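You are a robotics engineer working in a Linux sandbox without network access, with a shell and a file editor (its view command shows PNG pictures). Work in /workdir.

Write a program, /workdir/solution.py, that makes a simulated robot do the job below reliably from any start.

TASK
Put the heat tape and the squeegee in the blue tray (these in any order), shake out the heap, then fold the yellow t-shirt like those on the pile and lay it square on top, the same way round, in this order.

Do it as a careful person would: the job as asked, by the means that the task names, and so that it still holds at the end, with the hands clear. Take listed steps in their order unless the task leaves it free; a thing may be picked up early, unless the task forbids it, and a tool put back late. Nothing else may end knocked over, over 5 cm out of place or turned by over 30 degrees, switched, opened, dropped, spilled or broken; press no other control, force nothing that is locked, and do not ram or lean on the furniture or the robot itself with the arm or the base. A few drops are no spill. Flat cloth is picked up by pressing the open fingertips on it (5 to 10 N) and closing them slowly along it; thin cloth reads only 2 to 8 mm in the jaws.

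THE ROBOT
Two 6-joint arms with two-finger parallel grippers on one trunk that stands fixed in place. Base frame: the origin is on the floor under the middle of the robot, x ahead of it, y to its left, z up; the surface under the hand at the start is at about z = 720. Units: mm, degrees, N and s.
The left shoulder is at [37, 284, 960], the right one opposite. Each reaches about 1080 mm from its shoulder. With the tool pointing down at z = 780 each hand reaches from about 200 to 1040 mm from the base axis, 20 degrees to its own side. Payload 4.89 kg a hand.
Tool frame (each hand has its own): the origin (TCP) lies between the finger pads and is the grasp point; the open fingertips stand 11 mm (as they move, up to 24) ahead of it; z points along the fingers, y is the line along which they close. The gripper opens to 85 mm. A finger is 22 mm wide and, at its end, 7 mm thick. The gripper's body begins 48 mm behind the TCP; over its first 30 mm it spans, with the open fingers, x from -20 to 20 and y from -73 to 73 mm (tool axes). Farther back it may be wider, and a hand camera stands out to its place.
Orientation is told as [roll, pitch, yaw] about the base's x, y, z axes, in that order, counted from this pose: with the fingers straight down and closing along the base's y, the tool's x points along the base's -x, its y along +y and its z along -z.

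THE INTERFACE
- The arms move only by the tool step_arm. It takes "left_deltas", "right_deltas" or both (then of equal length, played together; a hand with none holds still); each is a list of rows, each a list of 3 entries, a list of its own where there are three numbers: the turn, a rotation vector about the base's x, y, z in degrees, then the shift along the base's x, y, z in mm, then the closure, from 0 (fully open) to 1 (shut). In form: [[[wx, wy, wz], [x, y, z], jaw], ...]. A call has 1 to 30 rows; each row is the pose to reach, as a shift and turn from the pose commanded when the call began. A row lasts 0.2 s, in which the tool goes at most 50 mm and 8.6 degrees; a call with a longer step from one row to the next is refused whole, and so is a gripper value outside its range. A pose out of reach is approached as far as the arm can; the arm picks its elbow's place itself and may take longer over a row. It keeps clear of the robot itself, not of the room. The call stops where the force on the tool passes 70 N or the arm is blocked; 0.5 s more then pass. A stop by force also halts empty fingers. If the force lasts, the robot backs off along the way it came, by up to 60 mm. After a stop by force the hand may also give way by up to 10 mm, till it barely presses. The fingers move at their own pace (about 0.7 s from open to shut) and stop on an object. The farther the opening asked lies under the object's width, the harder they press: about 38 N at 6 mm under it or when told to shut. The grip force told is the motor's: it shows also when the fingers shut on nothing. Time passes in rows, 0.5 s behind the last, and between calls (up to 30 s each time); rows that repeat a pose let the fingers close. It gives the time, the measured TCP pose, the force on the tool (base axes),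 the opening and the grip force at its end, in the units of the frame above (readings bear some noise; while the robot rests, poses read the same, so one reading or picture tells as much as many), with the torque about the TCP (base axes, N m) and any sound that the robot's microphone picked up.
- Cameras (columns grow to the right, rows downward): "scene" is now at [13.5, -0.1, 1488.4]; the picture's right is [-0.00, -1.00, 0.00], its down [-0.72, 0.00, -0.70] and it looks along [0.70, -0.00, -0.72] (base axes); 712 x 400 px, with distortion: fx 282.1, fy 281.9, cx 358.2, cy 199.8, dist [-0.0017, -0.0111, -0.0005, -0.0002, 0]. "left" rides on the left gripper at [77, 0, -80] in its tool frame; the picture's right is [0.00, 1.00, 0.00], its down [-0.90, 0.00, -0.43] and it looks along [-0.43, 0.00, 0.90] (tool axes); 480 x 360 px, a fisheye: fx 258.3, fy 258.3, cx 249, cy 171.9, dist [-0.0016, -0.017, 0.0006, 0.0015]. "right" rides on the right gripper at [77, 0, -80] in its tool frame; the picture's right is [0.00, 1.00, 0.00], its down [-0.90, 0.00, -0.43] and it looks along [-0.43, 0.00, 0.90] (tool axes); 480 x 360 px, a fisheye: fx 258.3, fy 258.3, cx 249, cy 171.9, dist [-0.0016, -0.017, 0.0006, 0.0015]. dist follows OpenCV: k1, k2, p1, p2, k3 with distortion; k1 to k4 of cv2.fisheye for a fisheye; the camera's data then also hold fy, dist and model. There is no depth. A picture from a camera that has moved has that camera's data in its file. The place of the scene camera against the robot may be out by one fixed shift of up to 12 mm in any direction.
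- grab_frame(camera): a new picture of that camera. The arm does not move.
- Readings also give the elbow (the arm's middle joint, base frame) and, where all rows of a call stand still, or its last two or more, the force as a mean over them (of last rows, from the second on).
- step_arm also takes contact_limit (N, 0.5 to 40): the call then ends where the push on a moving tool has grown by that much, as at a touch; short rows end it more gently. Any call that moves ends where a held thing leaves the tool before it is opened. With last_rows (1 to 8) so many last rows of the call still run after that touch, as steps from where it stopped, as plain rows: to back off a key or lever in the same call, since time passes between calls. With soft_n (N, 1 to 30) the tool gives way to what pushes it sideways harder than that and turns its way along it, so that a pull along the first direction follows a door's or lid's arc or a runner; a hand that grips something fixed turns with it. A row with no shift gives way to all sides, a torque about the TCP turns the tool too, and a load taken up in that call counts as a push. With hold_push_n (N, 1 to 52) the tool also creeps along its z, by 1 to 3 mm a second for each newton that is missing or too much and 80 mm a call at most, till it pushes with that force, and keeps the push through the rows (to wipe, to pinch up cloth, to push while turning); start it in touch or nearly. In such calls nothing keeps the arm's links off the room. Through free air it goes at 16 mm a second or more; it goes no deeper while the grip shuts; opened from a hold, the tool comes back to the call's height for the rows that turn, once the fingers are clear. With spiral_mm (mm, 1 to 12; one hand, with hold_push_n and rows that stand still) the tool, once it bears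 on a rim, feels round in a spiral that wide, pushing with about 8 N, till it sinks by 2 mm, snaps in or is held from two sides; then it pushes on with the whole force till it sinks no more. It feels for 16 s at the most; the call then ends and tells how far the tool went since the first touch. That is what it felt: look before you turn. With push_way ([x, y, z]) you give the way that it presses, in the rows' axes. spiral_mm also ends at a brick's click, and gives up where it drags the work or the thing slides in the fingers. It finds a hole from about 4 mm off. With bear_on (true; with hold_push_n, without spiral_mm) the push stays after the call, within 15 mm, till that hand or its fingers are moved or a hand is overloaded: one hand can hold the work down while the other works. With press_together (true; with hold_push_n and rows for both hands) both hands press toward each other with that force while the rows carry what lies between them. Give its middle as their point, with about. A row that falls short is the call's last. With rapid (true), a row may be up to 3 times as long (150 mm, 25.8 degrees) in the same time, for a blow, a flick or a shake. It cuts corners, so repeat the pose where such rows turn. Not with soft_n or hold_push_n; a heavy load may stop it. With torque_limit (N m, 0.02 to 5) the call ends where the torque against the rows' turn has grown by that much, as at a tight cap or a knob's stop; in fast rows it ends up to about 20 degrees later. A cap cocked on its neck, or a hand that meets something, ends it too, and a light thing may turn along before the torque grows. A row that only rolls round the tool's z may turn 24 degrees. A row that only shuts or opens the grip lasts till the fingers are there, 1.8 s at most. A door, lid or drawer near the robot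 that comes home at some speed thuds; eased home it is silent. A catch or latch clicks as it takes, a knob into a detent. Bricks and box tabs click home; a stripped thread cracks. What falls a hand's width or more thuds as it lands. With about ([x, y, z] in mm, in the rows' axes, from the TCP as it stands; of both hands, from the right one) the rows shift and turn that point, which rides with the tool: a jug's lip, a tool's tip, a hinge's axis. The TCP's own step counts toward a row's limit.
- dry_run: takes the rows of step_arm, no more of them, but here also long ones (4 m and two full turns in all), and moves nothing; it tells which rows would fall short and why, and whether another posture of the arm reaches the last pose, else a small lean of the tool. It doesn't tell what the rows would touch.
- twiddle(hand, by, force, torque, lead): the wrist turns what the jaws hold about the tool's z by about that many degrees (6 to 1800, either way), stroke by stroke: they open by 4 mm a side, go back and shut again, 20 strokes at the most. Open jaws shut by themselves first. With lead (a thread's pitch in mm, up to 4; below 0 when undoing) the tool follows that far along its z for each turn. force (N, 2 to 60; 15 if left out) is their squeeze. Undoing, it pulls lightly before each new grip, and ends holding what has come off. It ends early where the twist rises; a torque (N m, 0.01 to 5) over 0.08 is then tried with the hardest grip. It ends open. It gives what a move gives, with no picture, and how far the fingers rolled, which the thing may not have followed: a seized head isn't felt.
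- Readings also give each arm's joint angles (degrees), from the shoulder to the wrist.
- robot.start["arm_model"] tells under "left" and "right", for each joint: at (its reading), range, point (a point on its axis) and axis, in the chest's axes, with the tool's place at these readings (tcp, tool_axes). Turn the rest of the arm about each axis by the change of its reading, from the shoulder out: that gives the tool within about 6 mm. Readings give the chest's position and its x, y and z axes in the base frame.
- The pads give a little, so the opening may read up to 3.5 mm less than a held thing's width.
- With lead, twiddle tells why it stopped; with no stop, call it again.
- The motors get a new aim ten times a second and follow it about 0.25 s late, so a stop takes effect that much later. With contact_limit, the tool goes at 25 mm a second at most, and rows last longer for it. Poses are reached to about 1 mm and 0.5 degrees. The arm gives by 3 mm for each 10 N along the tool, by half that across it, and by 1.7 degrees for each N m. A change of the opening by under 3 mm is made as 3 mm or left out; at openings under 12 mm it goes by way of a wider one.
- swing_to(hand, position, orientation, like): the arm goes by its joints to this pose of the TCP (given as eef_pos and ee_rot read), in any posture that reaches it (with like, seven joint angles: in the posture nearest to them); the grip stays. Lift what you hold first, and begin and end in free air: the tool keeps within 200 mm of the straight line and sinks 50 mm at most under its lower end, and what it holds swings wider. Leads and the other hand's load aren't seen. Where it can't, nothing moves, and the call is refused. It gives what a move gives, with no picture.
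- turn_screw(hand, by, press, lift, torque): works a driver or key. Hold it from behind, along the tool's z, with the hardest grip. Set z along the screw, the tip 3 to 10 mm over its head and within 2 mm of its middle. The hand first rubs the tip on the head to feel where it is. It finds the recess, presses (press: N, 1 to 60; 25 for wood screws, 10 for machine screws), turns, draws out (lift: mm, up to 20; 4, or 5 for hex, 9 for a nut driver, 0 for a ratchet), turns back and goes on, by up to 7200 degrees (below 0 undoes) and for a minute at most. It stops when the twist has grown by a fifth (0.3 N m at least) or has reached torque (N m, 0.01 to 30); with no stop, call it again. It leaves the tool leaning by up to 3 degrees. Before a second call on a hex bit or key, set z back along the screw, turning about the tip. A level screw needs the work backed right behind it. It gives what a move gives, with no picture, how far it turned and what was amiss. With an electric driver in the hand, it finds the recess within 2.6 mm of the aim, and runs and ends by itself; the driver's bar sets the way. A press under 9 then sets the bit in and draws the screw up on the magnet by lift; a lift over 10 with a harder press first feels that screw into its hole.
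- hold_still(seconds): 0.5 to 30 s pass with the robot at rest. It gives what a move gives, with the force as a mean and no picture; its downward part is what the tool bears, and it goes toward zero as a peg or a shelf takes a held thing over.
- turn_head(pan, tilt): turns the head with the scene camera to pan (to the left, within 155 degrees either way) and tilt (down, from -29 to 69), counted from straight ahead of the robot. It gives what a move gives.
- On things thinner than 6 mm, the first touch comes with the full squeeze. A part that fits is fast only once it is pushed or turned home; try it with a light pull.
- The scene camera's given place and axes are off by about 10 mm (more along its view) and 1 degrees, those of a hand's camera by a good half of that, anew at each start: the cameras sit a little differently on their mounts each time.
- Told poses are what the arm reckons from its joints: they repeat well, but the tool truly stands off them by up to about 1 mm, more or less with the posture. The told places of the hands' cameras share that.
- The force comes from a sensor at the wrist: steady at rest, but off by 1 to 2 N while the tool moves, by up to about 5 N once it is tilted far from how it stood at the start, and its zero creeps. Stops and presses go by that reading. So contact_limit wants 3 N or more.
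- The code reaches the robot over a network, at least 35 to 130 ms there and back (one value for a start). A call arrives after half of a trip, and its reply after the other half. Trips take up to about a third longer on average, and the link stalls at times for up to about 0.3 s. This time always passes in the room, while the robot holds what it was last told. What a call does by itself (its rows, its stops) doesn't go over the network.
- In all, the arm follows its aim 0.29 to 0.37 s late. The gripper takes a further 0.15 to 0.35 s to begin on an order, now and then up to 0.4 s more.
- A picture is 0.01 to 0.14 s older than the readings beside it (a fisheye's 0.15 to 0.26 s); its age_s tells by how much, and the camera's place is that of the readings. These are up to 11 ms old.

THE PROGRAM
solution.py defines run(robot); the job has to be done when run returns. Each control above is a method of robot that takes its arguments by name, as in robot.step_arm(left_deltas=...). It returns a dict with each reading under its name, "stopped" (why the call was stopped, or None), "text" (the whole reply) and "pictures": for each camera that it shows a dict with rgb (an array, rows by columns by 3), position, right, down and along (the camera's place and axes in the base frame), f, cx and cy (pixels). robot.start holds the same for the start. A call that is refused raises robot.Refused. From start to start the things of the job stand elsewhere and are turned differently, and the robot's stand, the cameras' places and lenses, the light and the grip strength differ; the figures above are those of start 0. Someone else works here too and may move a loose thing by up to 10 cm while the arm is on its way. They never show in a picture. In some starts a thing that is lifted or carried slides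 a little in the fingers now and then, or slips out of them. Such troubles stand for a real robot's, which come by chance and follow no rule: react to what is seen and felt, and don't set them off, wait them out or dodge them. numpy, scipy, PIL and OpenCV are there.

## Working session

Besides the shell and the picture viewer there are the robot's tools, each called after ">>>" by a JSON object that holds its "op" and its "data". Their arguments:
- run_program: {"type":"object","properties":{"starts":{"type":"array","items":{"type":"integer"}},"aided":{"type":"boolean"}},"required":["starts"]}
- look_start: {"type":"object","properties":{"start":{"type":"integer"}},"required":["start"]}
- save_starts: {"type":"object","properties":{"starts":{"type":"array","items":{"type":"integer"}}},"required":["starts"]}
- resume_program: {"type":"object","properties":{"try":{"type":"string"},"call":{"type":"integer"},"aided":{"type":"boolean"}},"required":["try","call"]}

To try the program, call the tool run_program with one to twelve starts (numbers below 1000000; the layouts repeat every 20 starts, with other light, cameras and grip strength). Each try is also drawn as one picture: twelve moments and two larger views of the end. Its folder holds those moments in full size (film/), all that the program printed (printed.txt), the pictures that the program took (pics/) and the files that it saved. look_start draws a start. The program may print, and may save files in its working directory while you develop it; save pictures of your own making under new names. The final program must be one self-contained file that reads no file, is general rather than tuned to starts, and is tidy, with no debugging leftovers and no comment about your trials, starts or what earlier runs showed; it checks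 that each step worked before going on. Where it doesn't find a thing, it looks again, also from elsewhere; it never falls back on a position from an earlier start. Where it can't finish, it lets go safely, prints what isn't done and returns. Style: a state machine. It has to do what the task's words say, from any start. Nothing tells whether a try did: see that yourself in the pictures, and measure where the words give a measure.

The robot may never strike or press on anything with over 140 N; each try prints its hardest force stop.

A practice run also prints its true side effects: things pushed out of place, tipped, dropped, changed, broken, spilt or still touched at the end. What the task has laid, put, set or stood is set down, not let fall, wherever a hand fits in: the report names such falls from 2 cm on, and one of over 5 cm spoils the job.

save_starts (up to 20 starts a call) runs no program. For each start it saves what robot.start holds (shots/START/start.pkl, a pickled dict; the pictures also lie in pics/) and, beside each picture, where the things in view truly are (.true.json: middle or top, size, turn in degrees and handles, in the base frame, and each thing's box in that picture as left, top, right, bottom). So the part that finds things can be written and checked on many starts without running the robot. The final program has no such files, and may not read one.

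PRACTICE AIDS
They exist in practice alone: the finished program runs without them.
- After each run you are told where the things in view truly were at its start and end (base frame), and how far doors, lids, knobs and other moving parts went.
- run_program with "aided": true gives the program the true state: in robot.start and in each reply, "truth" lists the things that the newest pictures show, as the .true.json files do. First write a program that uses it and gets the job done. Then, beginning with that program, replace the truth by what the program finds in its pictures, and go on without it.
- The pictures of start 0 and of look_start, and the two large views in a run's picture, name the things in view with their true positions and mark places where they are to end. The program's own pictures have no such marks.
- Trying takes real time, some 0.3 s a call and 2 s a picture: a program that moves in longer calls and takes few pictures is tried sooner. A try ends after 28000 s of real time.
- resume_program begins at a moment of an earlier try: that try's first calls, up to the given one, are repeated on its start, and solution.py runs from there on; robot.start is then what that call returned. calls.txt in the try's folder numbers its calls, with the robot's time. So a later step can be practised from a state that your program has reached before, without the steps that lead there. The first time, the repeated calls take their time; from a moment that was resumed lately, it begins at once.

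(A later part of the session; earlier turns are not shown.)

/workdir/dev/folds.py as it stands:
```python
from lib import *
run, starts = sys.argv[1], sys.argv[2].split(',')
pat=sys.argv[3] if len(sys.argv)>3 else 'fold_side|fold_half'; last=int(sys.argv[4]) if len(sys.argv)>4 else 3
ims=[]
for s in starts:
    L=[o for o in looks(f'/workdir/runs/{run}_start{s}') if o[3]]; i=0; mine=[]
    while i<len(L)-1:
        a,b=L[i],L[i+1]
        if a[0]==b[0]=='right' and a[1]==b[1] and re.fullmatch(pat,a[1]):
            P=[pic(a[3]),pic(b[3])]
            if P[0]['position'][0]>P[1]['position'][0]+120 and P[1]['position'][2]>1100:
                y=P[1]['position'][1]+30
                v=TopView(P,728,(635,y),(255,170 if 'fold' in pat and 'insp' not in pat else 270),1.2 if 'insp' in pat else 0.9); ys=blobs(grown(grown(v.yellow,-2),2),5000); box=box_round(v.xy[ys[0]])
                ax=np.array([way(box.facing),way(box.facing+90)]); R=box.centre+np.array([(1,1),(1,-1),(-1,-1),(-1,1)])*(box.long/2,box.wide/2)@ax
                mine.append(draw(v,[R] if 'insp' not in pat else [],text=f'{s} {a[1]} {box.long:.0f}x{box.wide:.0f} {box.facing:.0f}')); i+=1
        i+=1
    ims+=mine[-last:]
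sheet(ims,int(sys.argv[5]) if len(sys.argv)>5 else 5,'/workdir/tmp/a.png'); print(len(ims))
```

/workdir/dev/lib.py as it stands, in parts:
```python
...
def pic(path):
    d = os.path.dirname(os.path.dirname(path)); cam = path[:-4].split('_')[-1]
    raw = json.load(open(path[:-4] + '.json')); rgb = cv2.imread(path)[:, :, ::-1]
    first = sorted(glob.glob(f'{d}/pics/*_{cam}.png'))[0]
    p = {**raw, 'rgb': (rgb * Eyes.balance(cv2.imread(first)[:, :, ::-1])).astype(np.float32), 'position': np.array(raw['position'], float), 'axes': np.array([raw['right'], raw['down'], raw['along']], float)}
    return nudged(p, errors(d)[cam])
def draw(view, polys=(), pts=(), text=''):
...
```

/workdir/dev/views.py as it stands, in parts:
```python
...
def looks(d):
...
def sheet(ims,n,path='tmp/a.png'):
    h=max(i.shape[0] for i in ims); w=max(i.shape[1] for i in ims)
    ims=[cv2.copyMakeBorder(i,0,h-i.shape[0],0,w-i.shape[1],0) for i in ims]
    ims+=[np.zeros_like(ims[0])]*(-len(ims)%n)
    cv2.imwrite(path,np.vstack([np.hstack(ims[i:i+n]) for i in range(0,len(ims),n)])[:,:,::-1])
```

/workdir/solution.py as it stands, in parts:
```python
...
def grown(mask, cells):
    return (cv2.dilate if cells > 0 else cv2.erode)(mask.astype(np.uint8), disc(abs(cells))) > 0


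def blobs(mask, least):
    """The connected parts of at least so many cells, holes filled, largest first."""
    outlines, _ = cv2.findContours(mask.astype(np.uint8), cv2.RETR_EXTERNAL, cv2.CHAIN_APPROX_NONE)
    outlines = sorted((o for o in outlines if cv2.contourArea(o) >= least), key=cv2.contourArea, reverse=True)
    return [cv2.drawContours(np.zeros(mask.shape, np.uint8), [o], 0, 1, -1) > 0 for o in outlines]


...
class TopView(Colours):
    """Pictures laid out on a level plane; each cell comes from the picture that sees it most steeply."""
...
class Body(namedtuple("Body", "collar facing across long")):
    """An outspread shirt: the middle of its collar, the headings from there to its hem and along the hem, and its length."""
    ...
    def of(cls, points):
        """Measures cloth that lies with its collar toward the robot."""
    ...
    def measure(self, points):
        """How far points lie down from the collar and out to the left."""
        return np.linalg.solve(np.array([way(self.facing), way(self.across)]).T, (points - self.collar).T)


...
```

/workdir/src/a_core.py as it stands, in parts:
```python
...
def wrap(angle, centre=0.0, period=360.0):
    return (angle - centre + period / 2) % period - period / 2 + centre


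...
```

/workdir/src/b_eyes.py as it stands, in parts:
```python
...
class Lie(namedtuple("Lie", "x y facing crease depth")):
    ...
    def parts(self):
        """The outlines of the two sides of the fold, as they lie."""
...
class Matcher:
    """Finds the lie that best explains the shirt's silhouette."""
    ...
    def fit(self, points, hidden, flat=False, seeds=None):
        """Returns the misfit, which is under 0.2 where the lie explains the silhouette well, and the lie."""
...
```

View /workdir/tmp/a.png

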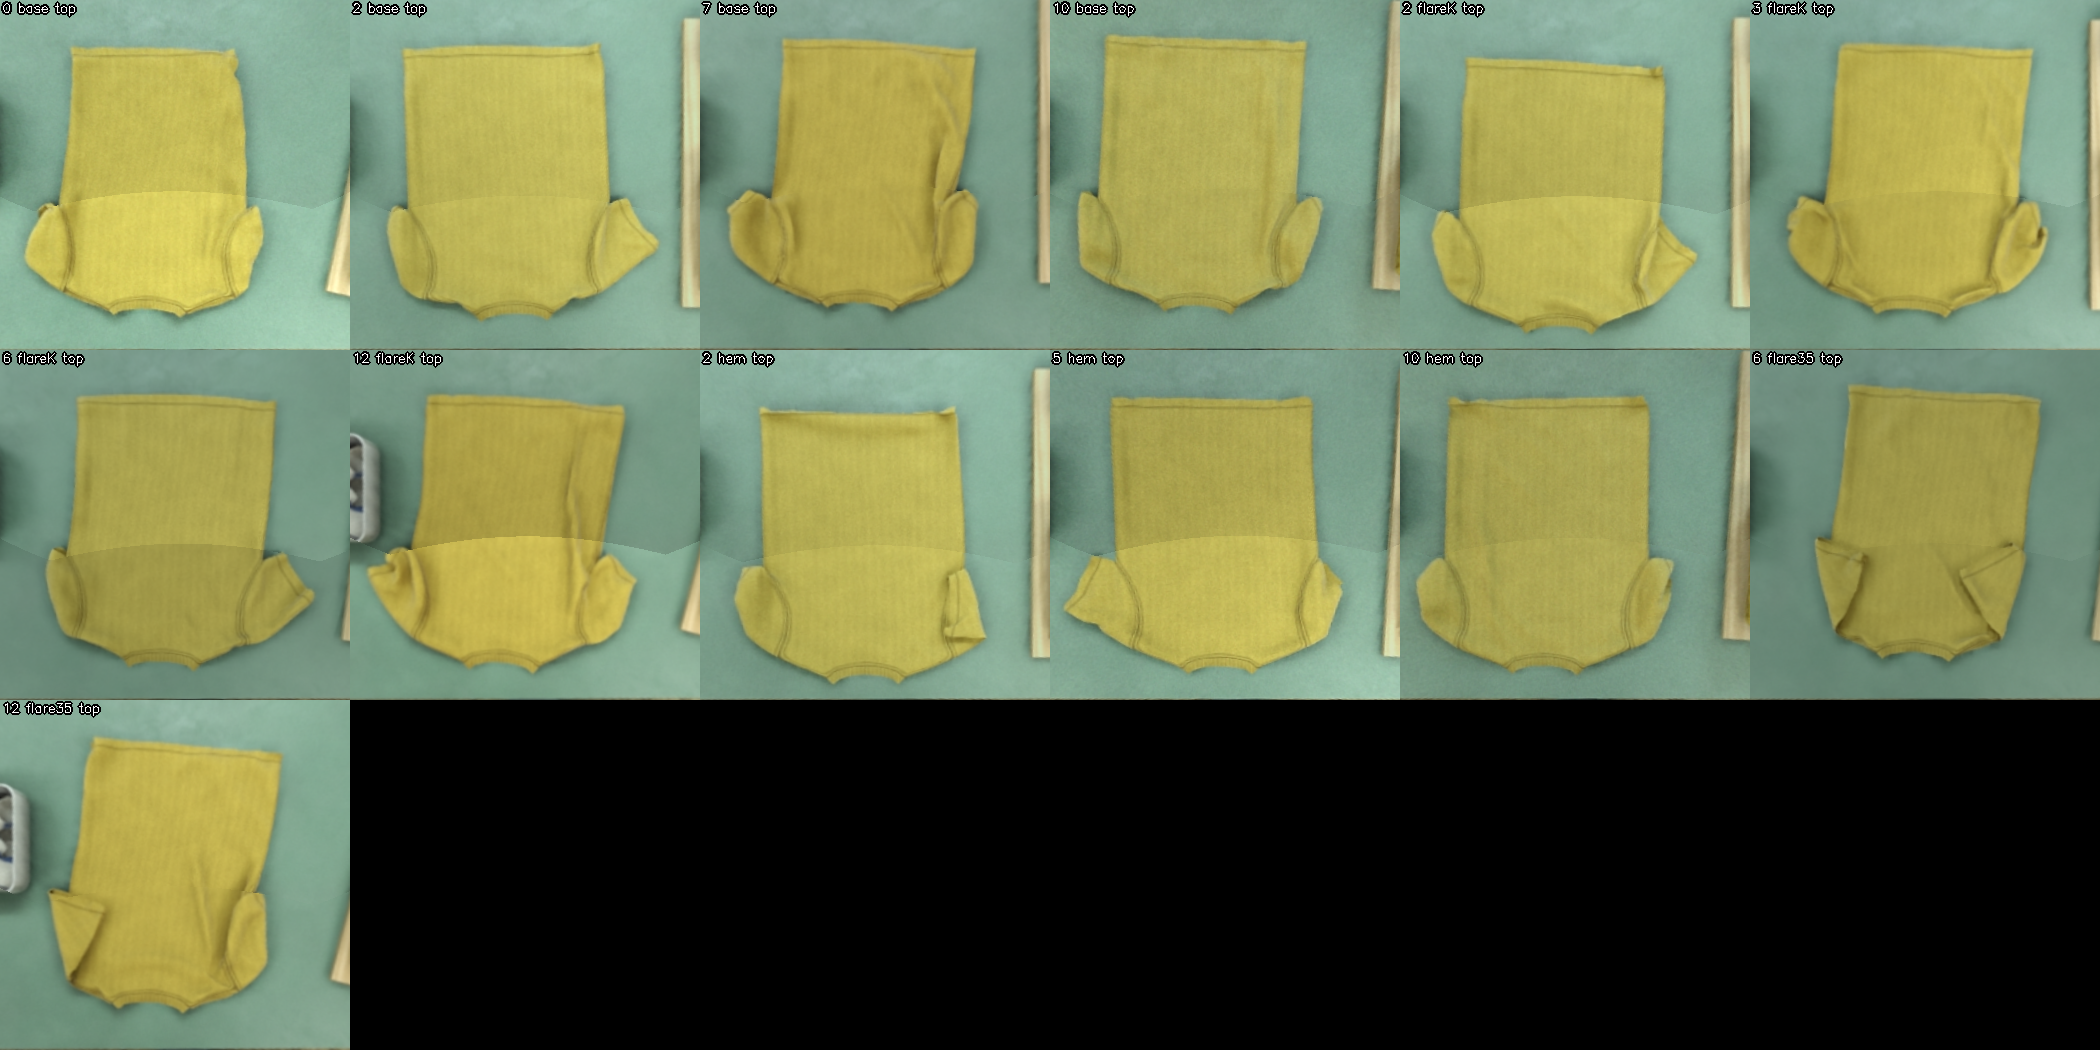

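```bash
cd /workdir/dev && cat > widths.py <<'EOF'
from lib import *
def surveys(d,pat):
    L=[o for o in looks(d) if o[3]]; i=0
    while i<len(L)-1:
        a,b=L[i],L[i+1]
        if a[0]==b[0]=='right' and a[1]==b[1] and re.fullmatch(pat,a[1]):
            P=[pic(a[3]),pic(b[3])]
            if P[0]['position'][0]>P[1]['position'][0]+120 and P[1]['position'][2]>1100: yield a[1],P; i+=1
        i+=1
def pts(P,z=728):
    y=P[1]['position'][1]+30
    v=TopView(P,z,(635,y),(270,270),1.0); ys=blobs(grown(grown(v.yellow|v.blue,-2),2),5000); return v.xy[ys[0]],v
if __name__=='__main__':
  for arg in sys.argv[1:]:
    run,starts=arg.split(':')
    for s in starts.split(','):
        d=f'/workdir/runs/{run}_start{s}'; S=list(surveys(d,'inspect|fold_side|fold_half')); 
        for k,(t,P) in enumerate(S):
            if t!='fold_half': continue
            p0,_=pts(S[k-3][1],724); p2,_=pts(S[k-1][1]); p3,_=pts(P,732); b=Body.of(p0)
            def prof(p,marks):
                dn,out=b.measure(p); return ' '.join('%d/%d'%(out[np.abs(dn-m)<6].max(initial=0),-out[np.abs(dn-m)<6].min(initial=0)) for m in marks)
            print(run,s,'f%.1f sh%.1f L%d |'%(b.facing,b.shear,b.long),prof(p0,(300,410)),'|',prof(p2,(50,110,200,300,400)),'|',prof(p3,(40,110,200)))
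EOF
python3 widths.py 014:2,5,10 015:1,3,7,8,12,15,2,11,14,17; grep -n "FOLD_AT =" ../runs/01[245]_start2/solution.py; python3 folds.py 015 1,3,7,8,12,15 'fold_side|fold_half' 2 6
```

```text
014 2 f-3.4 sh0.2 L432 | 159/160 158/156 | 83/87 84/90 89/94 91/88 89/84 | 86/92 90/93 92/95
014 5 f1.2 sh-2.1 L436 | 158/161 160/161 | 82/89 81/90 83/90 87/89 88/86 | 85/91 83/89 86/88
014 10 f0.3 sh-0.3 L432 | 158/151 155/160 | 103/75 94/76 91/82 90/87 90/84 | 104/78 102/81 101/83
015 1 f-0.8 sh-0.2 L398 | 149/152 0/0 | 92/77 90/78 89/81 89/83 84/74 | 98/91 96/82 100/82
015 3 f0.8 sh0.1 L412 | 158/156 158/157 | 88/72 89/75 90/82 83/87 72/87 | 89/74 92/79 95/82
015 7 f2.6 sh-0.9 L415 | 157/159 156/152 | 88/76 87/84 85/85 84/84 86/79 | 94/78 90/82 92/84
015 8 f8.4 sh-2.2 L418 | 166/156 157/159 | 97/63 95/72 91/79 84/86 79/84 | 106/62 104/71 100/78
015 12 f-0.4 sh-0.9 L421 | 157/158 160/153 | 85/82 83/87 83/92 83/92 81/90 | 96/89 88/88 87/92
015 15 f3.2 sh0.9 L400 | 158/158 0/0 | 94/76 93/76 93/80 99/83 95/81 | 93/87 96/84 101/82
015 11 f1.7 sh1.1 L412 | 157/158 156/156 | 84/80 88/80 83/81 89/88 86/88 | 90/85 93/87 90/87
../runs/012_start2/solution.py:528:    FOLD_AT = (90.0, 85.0)
../runs/012_start2/solution.py:957:    job.FLAP_BITE, job.FOLD_AT = [(Bite(40., 30., 30., 3.), (90., 85.)), (Bite(30., 22., 22., 3.), (90., 85.)), (Bite(40., 30., 12., 3.), (92., 78.)), (Bite(36., 30., 24., 3.), (94., 70.))][k % 4]
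../runs/014_start2/solution.py:608:    FOLD_AT = (84.0, 86.0)
../runs/015_start2/solution.py:675:    FOLD_AT = (85.0, 83.0)
12
```

View /workdir/tmp/a.png

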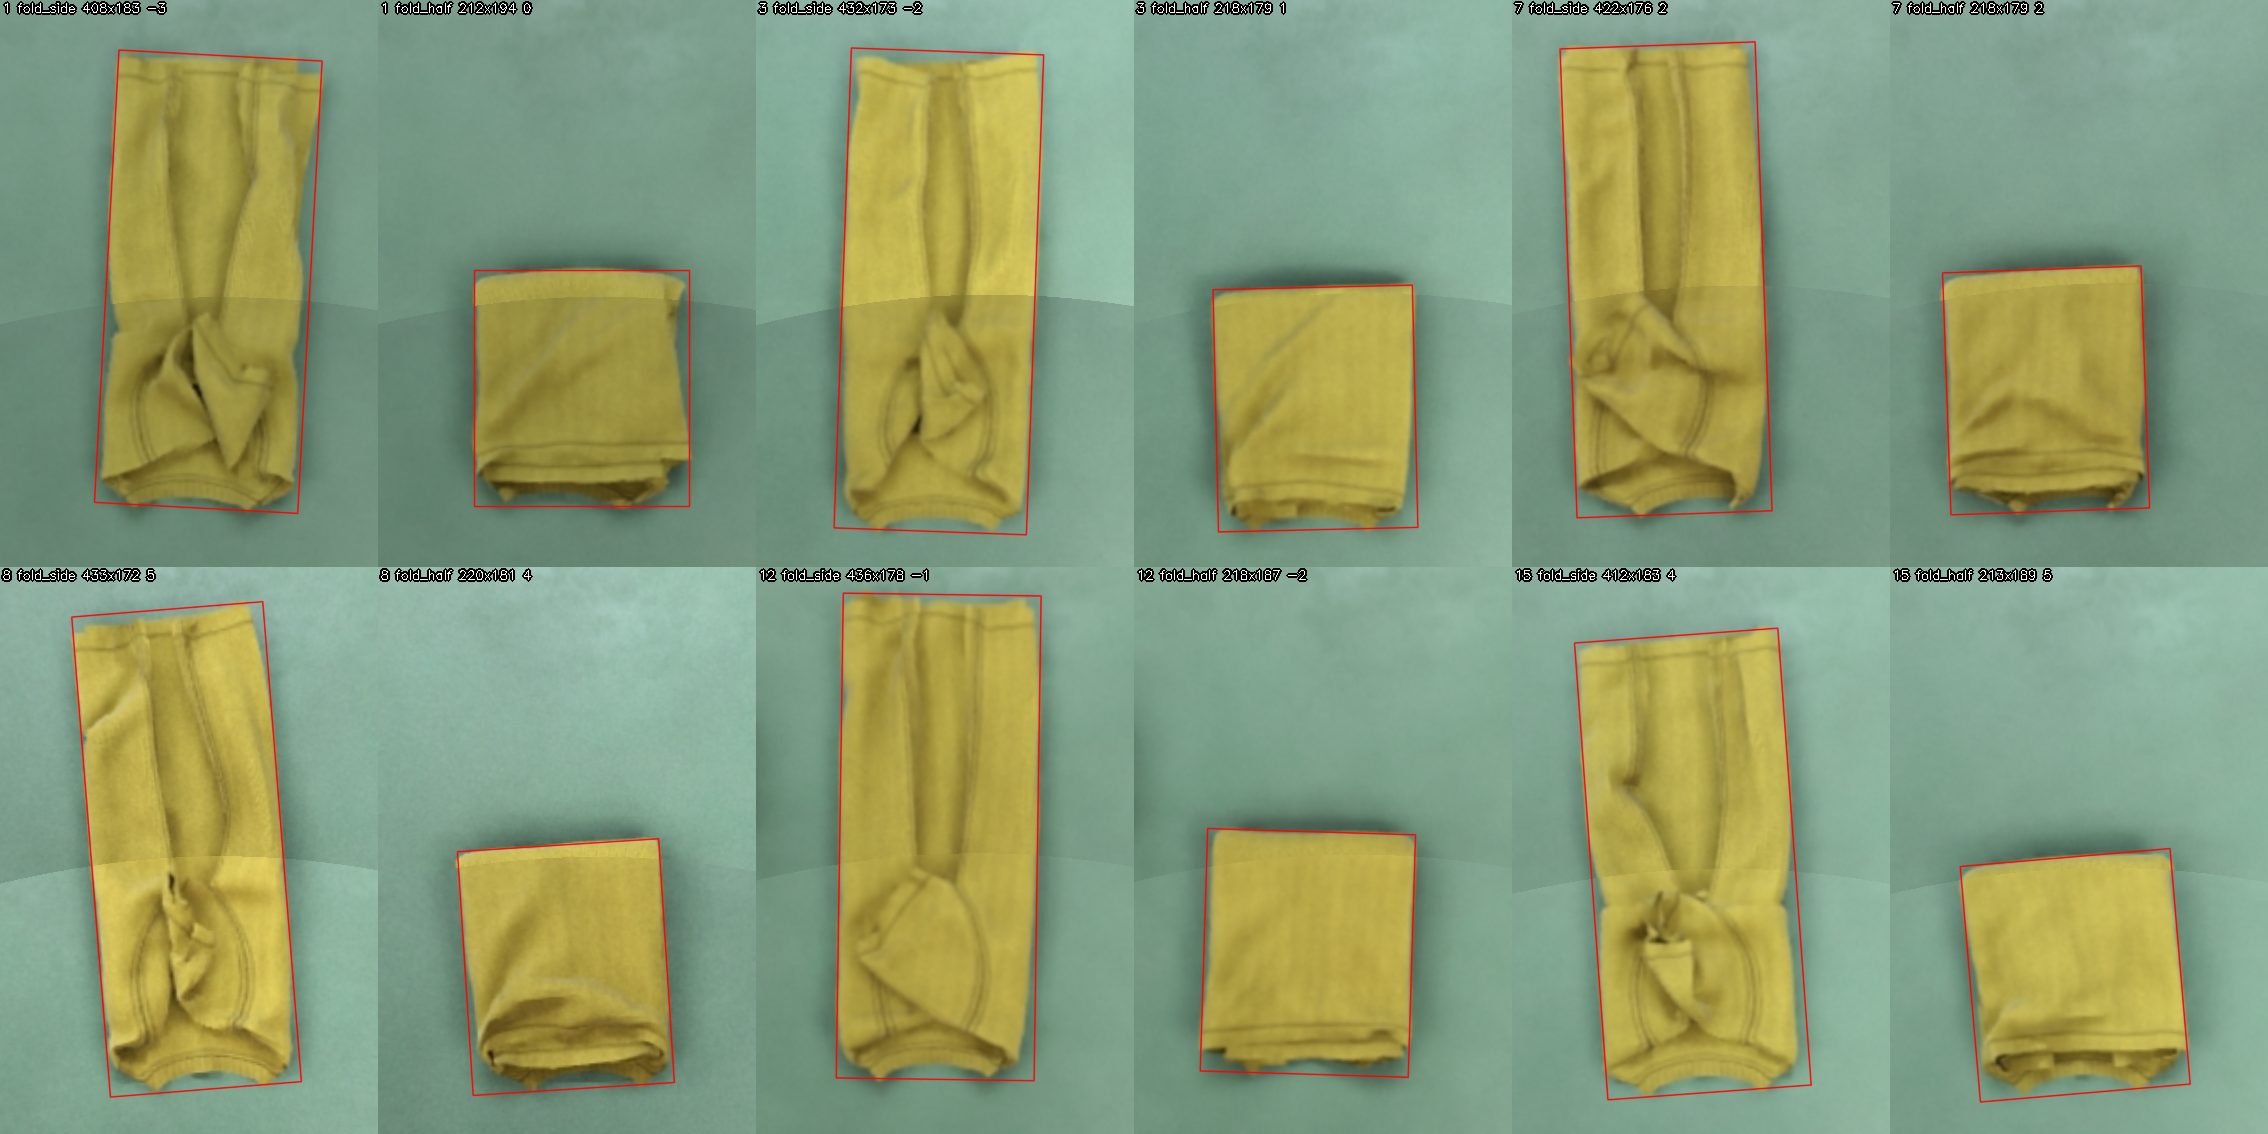

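```bash
cd /workdir/dev && cat > flats.py <<'EOF'
from widths import *
M=Matcher(); ims=[]
for d in sorted(sum((glob.glob(f'/workdir/runs/{r}_start*') for r in sys.argv[1].split(',')),[])):
    for k,(t,P) in enumerate(surveys(d,'inspect|spread_sleeves')):
        if '015' in d and t=='inspect': continue
        v=TopView(P,724,(650,30),(290,290),2.0); parts=blobs(grown(grown(v.yellow|v.blue,-1),1)&(v.xy[...,1]>-235),5000)
        if not parts: continue
        p=v.xy[parts[0]]
        if len(p)*4<105000 or (v.blue&parts[0]).sum()>50: continue
        m,lie=M.fit(p,np.zeros((1,2)),flat=True)
        if m>0.6 or abs(wrap(lie.facing))>15: continue
        b=Body.of(p); dn,out=b.measure(p)
        r=[(out[np.abs(dn-x)<6].max(initial=0),-out[np.abs(dn-x)<6].min(initial=0)) for x in (75,270,340,b.long-22)]
        im=draw(v,lie.parts(),text='%s m%.2f L%d sh%.1f'%(d.split('/')[-1].replace('start',''),m,b.long,b.shear))
        cv2.putText(im,' '.join('%d/%d'%x for x in r),(2,285),0,0.42,(0,0,0),1); ims.append((m,im))
ims.sort(key=lambda t:t[0]); print(len(ims)); sheet([i for _,i in ims][int(sys.argv[2]):][:42],7,'/workdir/tmp/a.png')
EOF
python3 flats.py 014,015 0
```

```text
42
```

View /workdir/tmp/a.png

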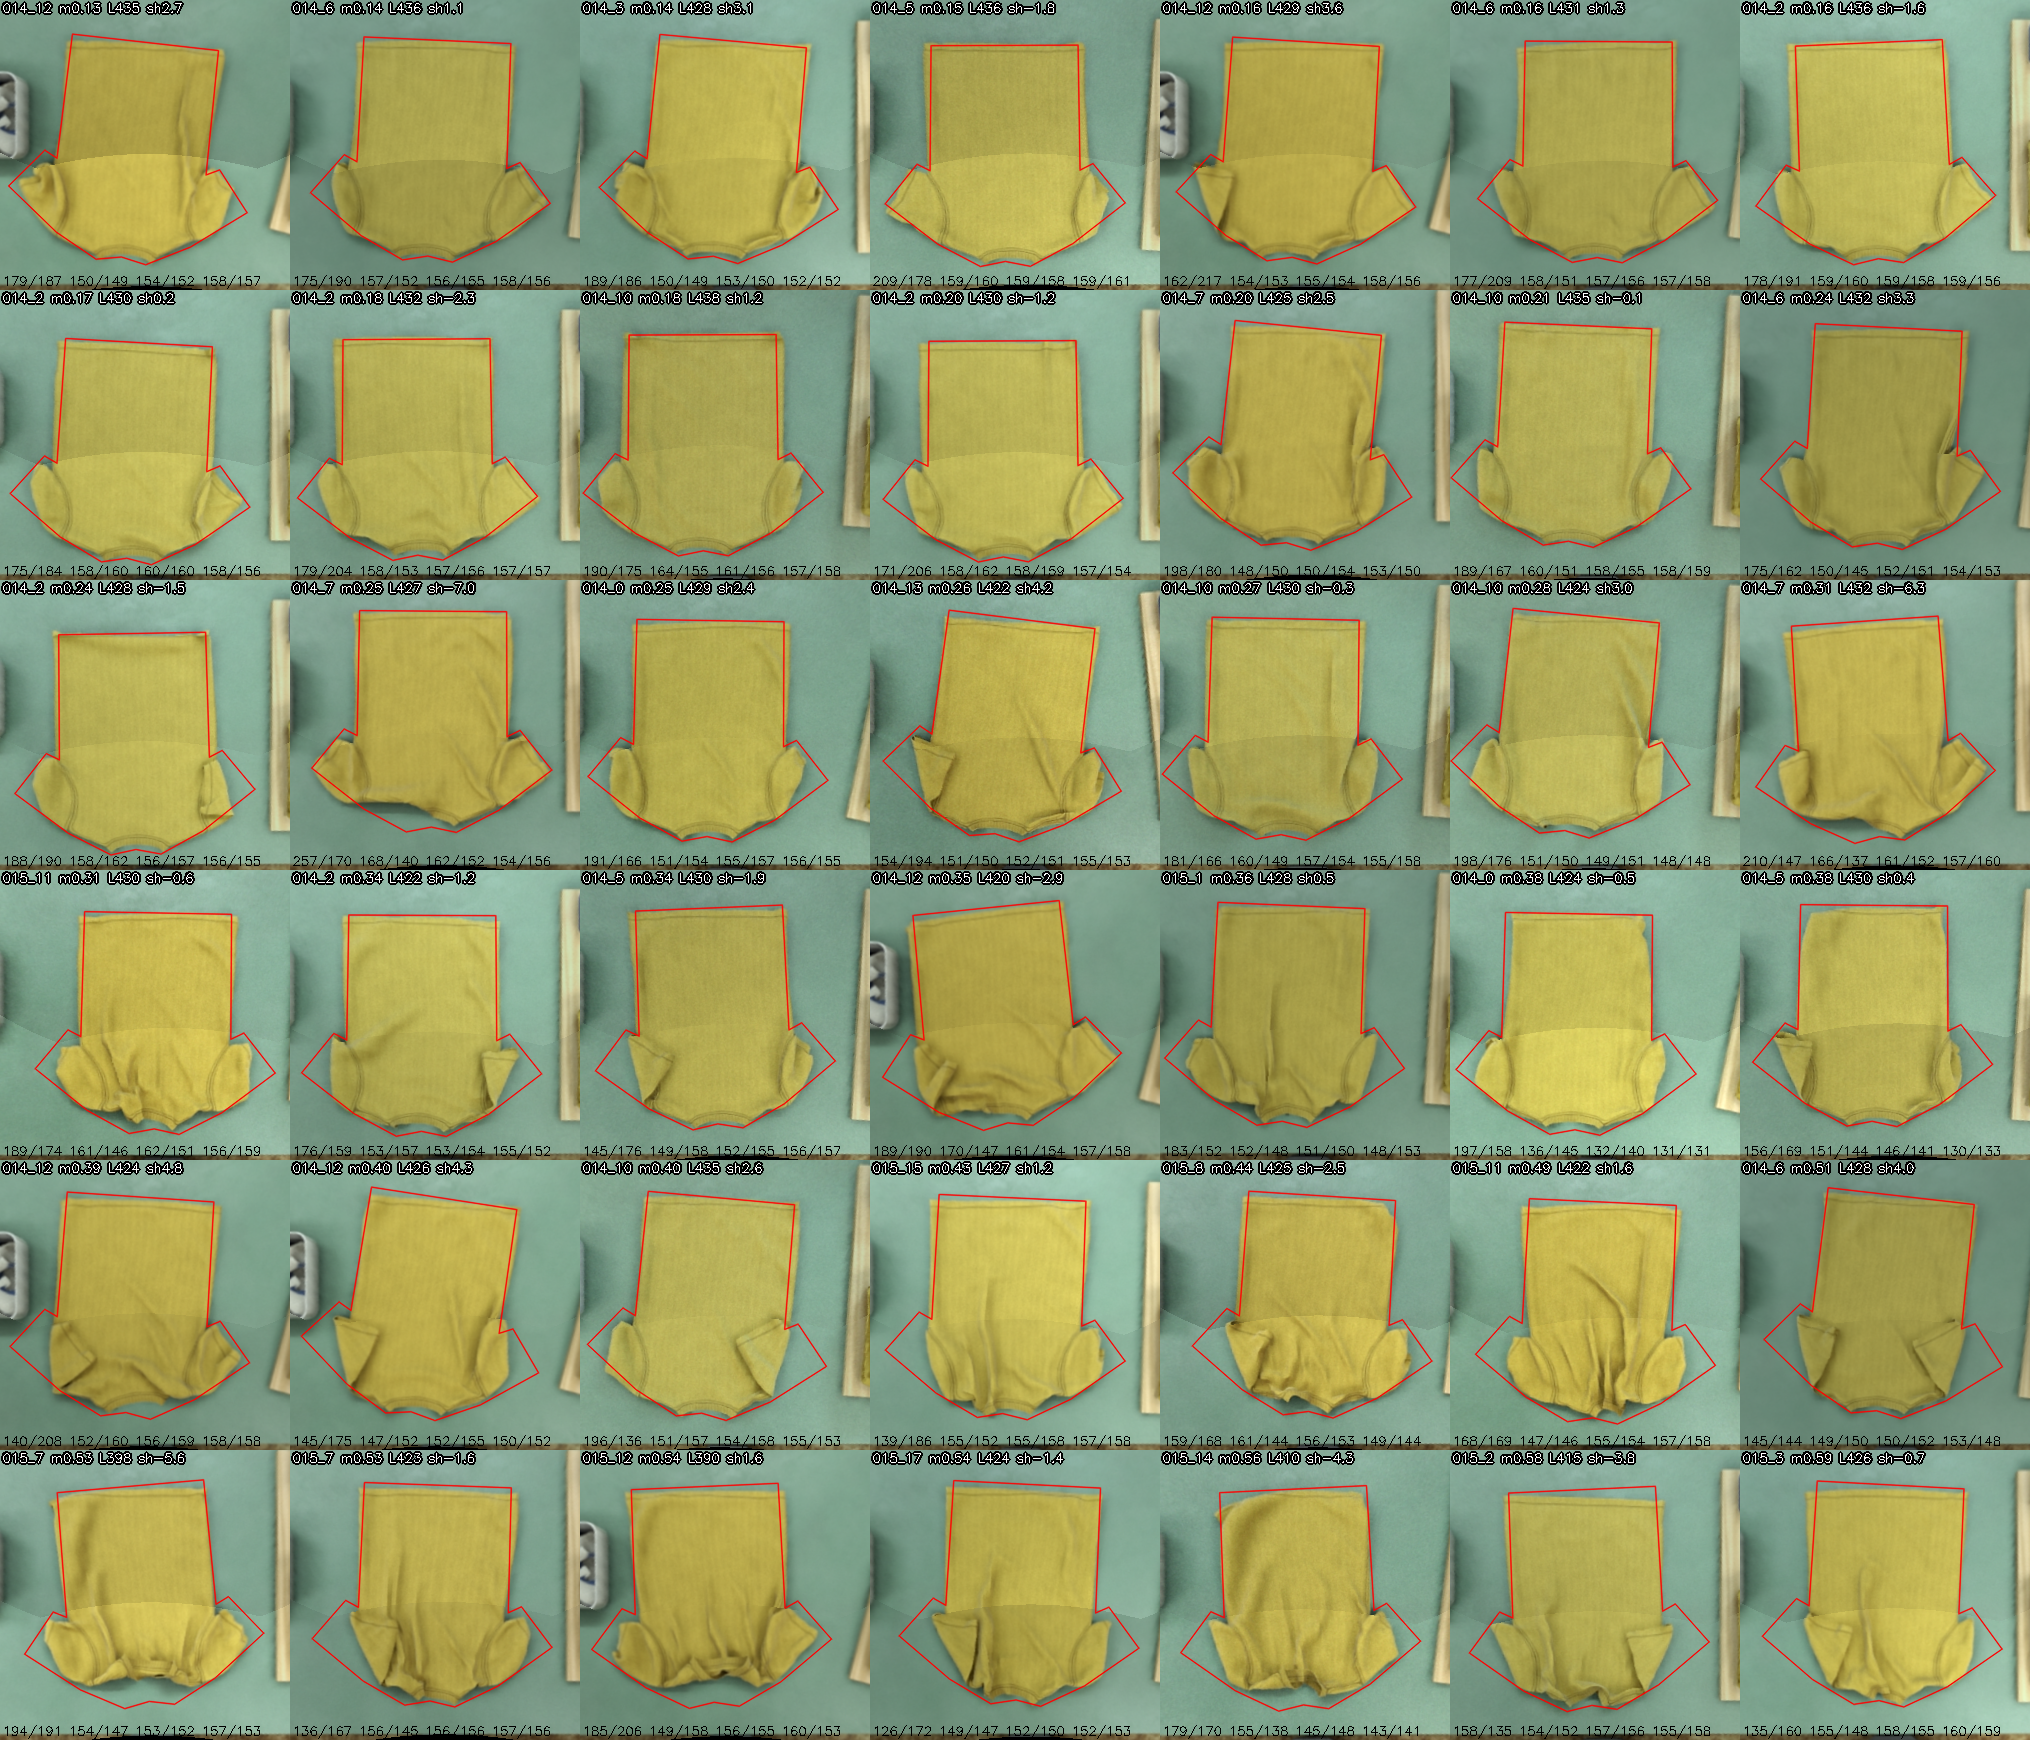

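```bash
cd /workdir/dev && cat > flats2.py <<'EOF'
from widths import *
M=Matcher(); R=[]
for d in sorted(sum((glob.glob(f'/workdir/runs/{r}_start*') for r in sys.argv[1].split(',')),[])):
    for k,(t,P) in enumerate(surveys(d,'inspect|spread_sleeves')):
        if '015' in d and t=='inspect': continue
        v=TopView(P,724,(650,30),(290,290),2.0); parts=blobs(grown(grown(v.yellow|v.blue,-1),1)&(v.xy[...,1]>-235),5000)
        if not parts: continue
        p=v.xy[parts[0]]
        if len(p)*4<105000 or (v.blue&parts[0]).sum()>50: continue
        m,lie=M.fit(p,np.zeros((1,2)),flat=True)
        if m>0.55 or abs(wrap(lie.facing))>15: continue
        b=Body.of(p); dn,out=b.measure(p)
        top=[dn[np.abs(out-x)<4].min(initial=999) for x in (110,80,50,0,-50,-80,-110)]
        R.append((m,'%s m%.2f L%d sh%.1f'%(d.split('/')[-1].replace('start',''),m,b.long,b.shear),np.round(top).astype(int).tolist()))
for r in sorted(R): print(*r[1:])
EOF
python3 flats2.py 014,015
```

```text
014_12 m0.13 L435 sh2.7 [29, 17, 3, 14, 4, 15, 34]
014_6 m0.14 L436 sh1.1 [35, 21, 8, 13, 2, 21, 39]
014_3 m0.14 L428 sh3.1 [26, 17, 2, 10, 0, 15, 26]
014_5 m0.15 L436 sh-1.8 [26, 16, 0, 10, 0, 14, 26]
014_12 m0.16 L429 sh3.6 [32, 14, 2, 10, 1, 19, 29]
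014_6 m0.16 L431 sh1.3 [36, 19, 6, 13, 4, 21, 30]
014_2 m0.16 L436 sh-1.6 [28, 22, 0, 12, 4, 18, 36]
014_2 m0.17 L430 sh0.2 [29, 18, 6, 10, 9, 14, 32]
014_2 m0.18 L432 sh-2.3 [36, 20, 0, 12, 0, 18, 34]
014_10 m0.18 L438 sh1.2 [30, 15, 9, 15, 2, 17, 30]
014_2 m0.20 L430 sh-1.2 [32, 20, 0, 10, 2, 18, 40]
014_7 m0.20 L425 sh2.5 [20, 12, 2, 9, 4, 8, 20]
014_10 m0.21 L435 sh-0.1 [31, 20, 3, 12, 0, 21, 40]
014_6 m0.24 L432 sh3.3 [32, 20, 0, 12, 4, 22, 32]
014_2 m0.24 L428 sh-1.5 [26, 14, 0, 14, 0, 14, 26]
014_7 m0.25 L427 sh-7.0 [44, 36, 18, 0, 20, 32, 42]
014_0 m0.25 L429 sh2.4 [29, 18, 2, 13, 0, 16, 31]
014_13 m0.26 L422 sh4.2 [21, 10, 4, 11, 0, 12, 23]
014_10 m0.27 L430 sh-0.3 [32, 18, 2, 14, 0, 18, 34]
014_10 m0.28 L424 sh3.0 [18, 9, 0, 10, 0, 9, 20]
014_7 m0.31 L432 sh-6.3 [46, 45, 22, 2, 24, 34, 43]
015_11 m0.31 L430 sh-0.6 [38, 33, 13, 12, 18, 35, 37]
014_2 m0.34 L422 sh-1.2 [20, 11, 6, 15, 0, 13, 21]
014_5 m0.34 L430 sh-1.9 [30, 18, 6, 12, 8, 16, 36]
014_12 m0.35 L420 sh-2.9 [33, 28, 20, 3, 17, 26, 34]
015_1 m0.36 L428 sh0.5 [41, 36, 0, 19, 5, 33, 40]
014_0 m0.38 L424 sh-0.5 [20, 9, 4, 11, 0, 11, 20]
014_5 m0.38 L430 sh0.4 [32, 18, 0, 14, 6, 20, 34]
014_12 m0.39 L424 sh4.8 [32, 28, 15, 9, 25, 20, 33]
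014_12 m0.40 L426 sh4.3 [23, 13, 2, 14, 4, 10, 23]
014_10 m0.40 L435 sh2.6 [29, 20, 6, 16, 7, 18, 38]
015_15 m0.43 L427 sh1.2 [31, 29, 10, 14, 5, 29, 42]
015_8 m0.44 L425 sh-2.5 [28, 25, 30, 6, 21, 30, 33]
015_11 m0.49 L422 sh1.6 [30, 24, 14, 0, 2, 28, 28]
014_6 m0.51 L428 sh4.0 [26, 16, 0, 13, 4, 14, 26]
015_7 m0.53 L398 sh-5.6 [12, 20, 23, 23, 7, 2, 11]
015_7 m0.53 L423 sh-1.6 [31, 28, 14, 8, 7, 32, 40]
015_12 m0.54 L390 sh1.6 [6, 1, 7, 14, 23, 10, 0]
015_17 m0.54 L424 sh-1.4 [49, 26, 6, 17, 9, 31, 43]
```

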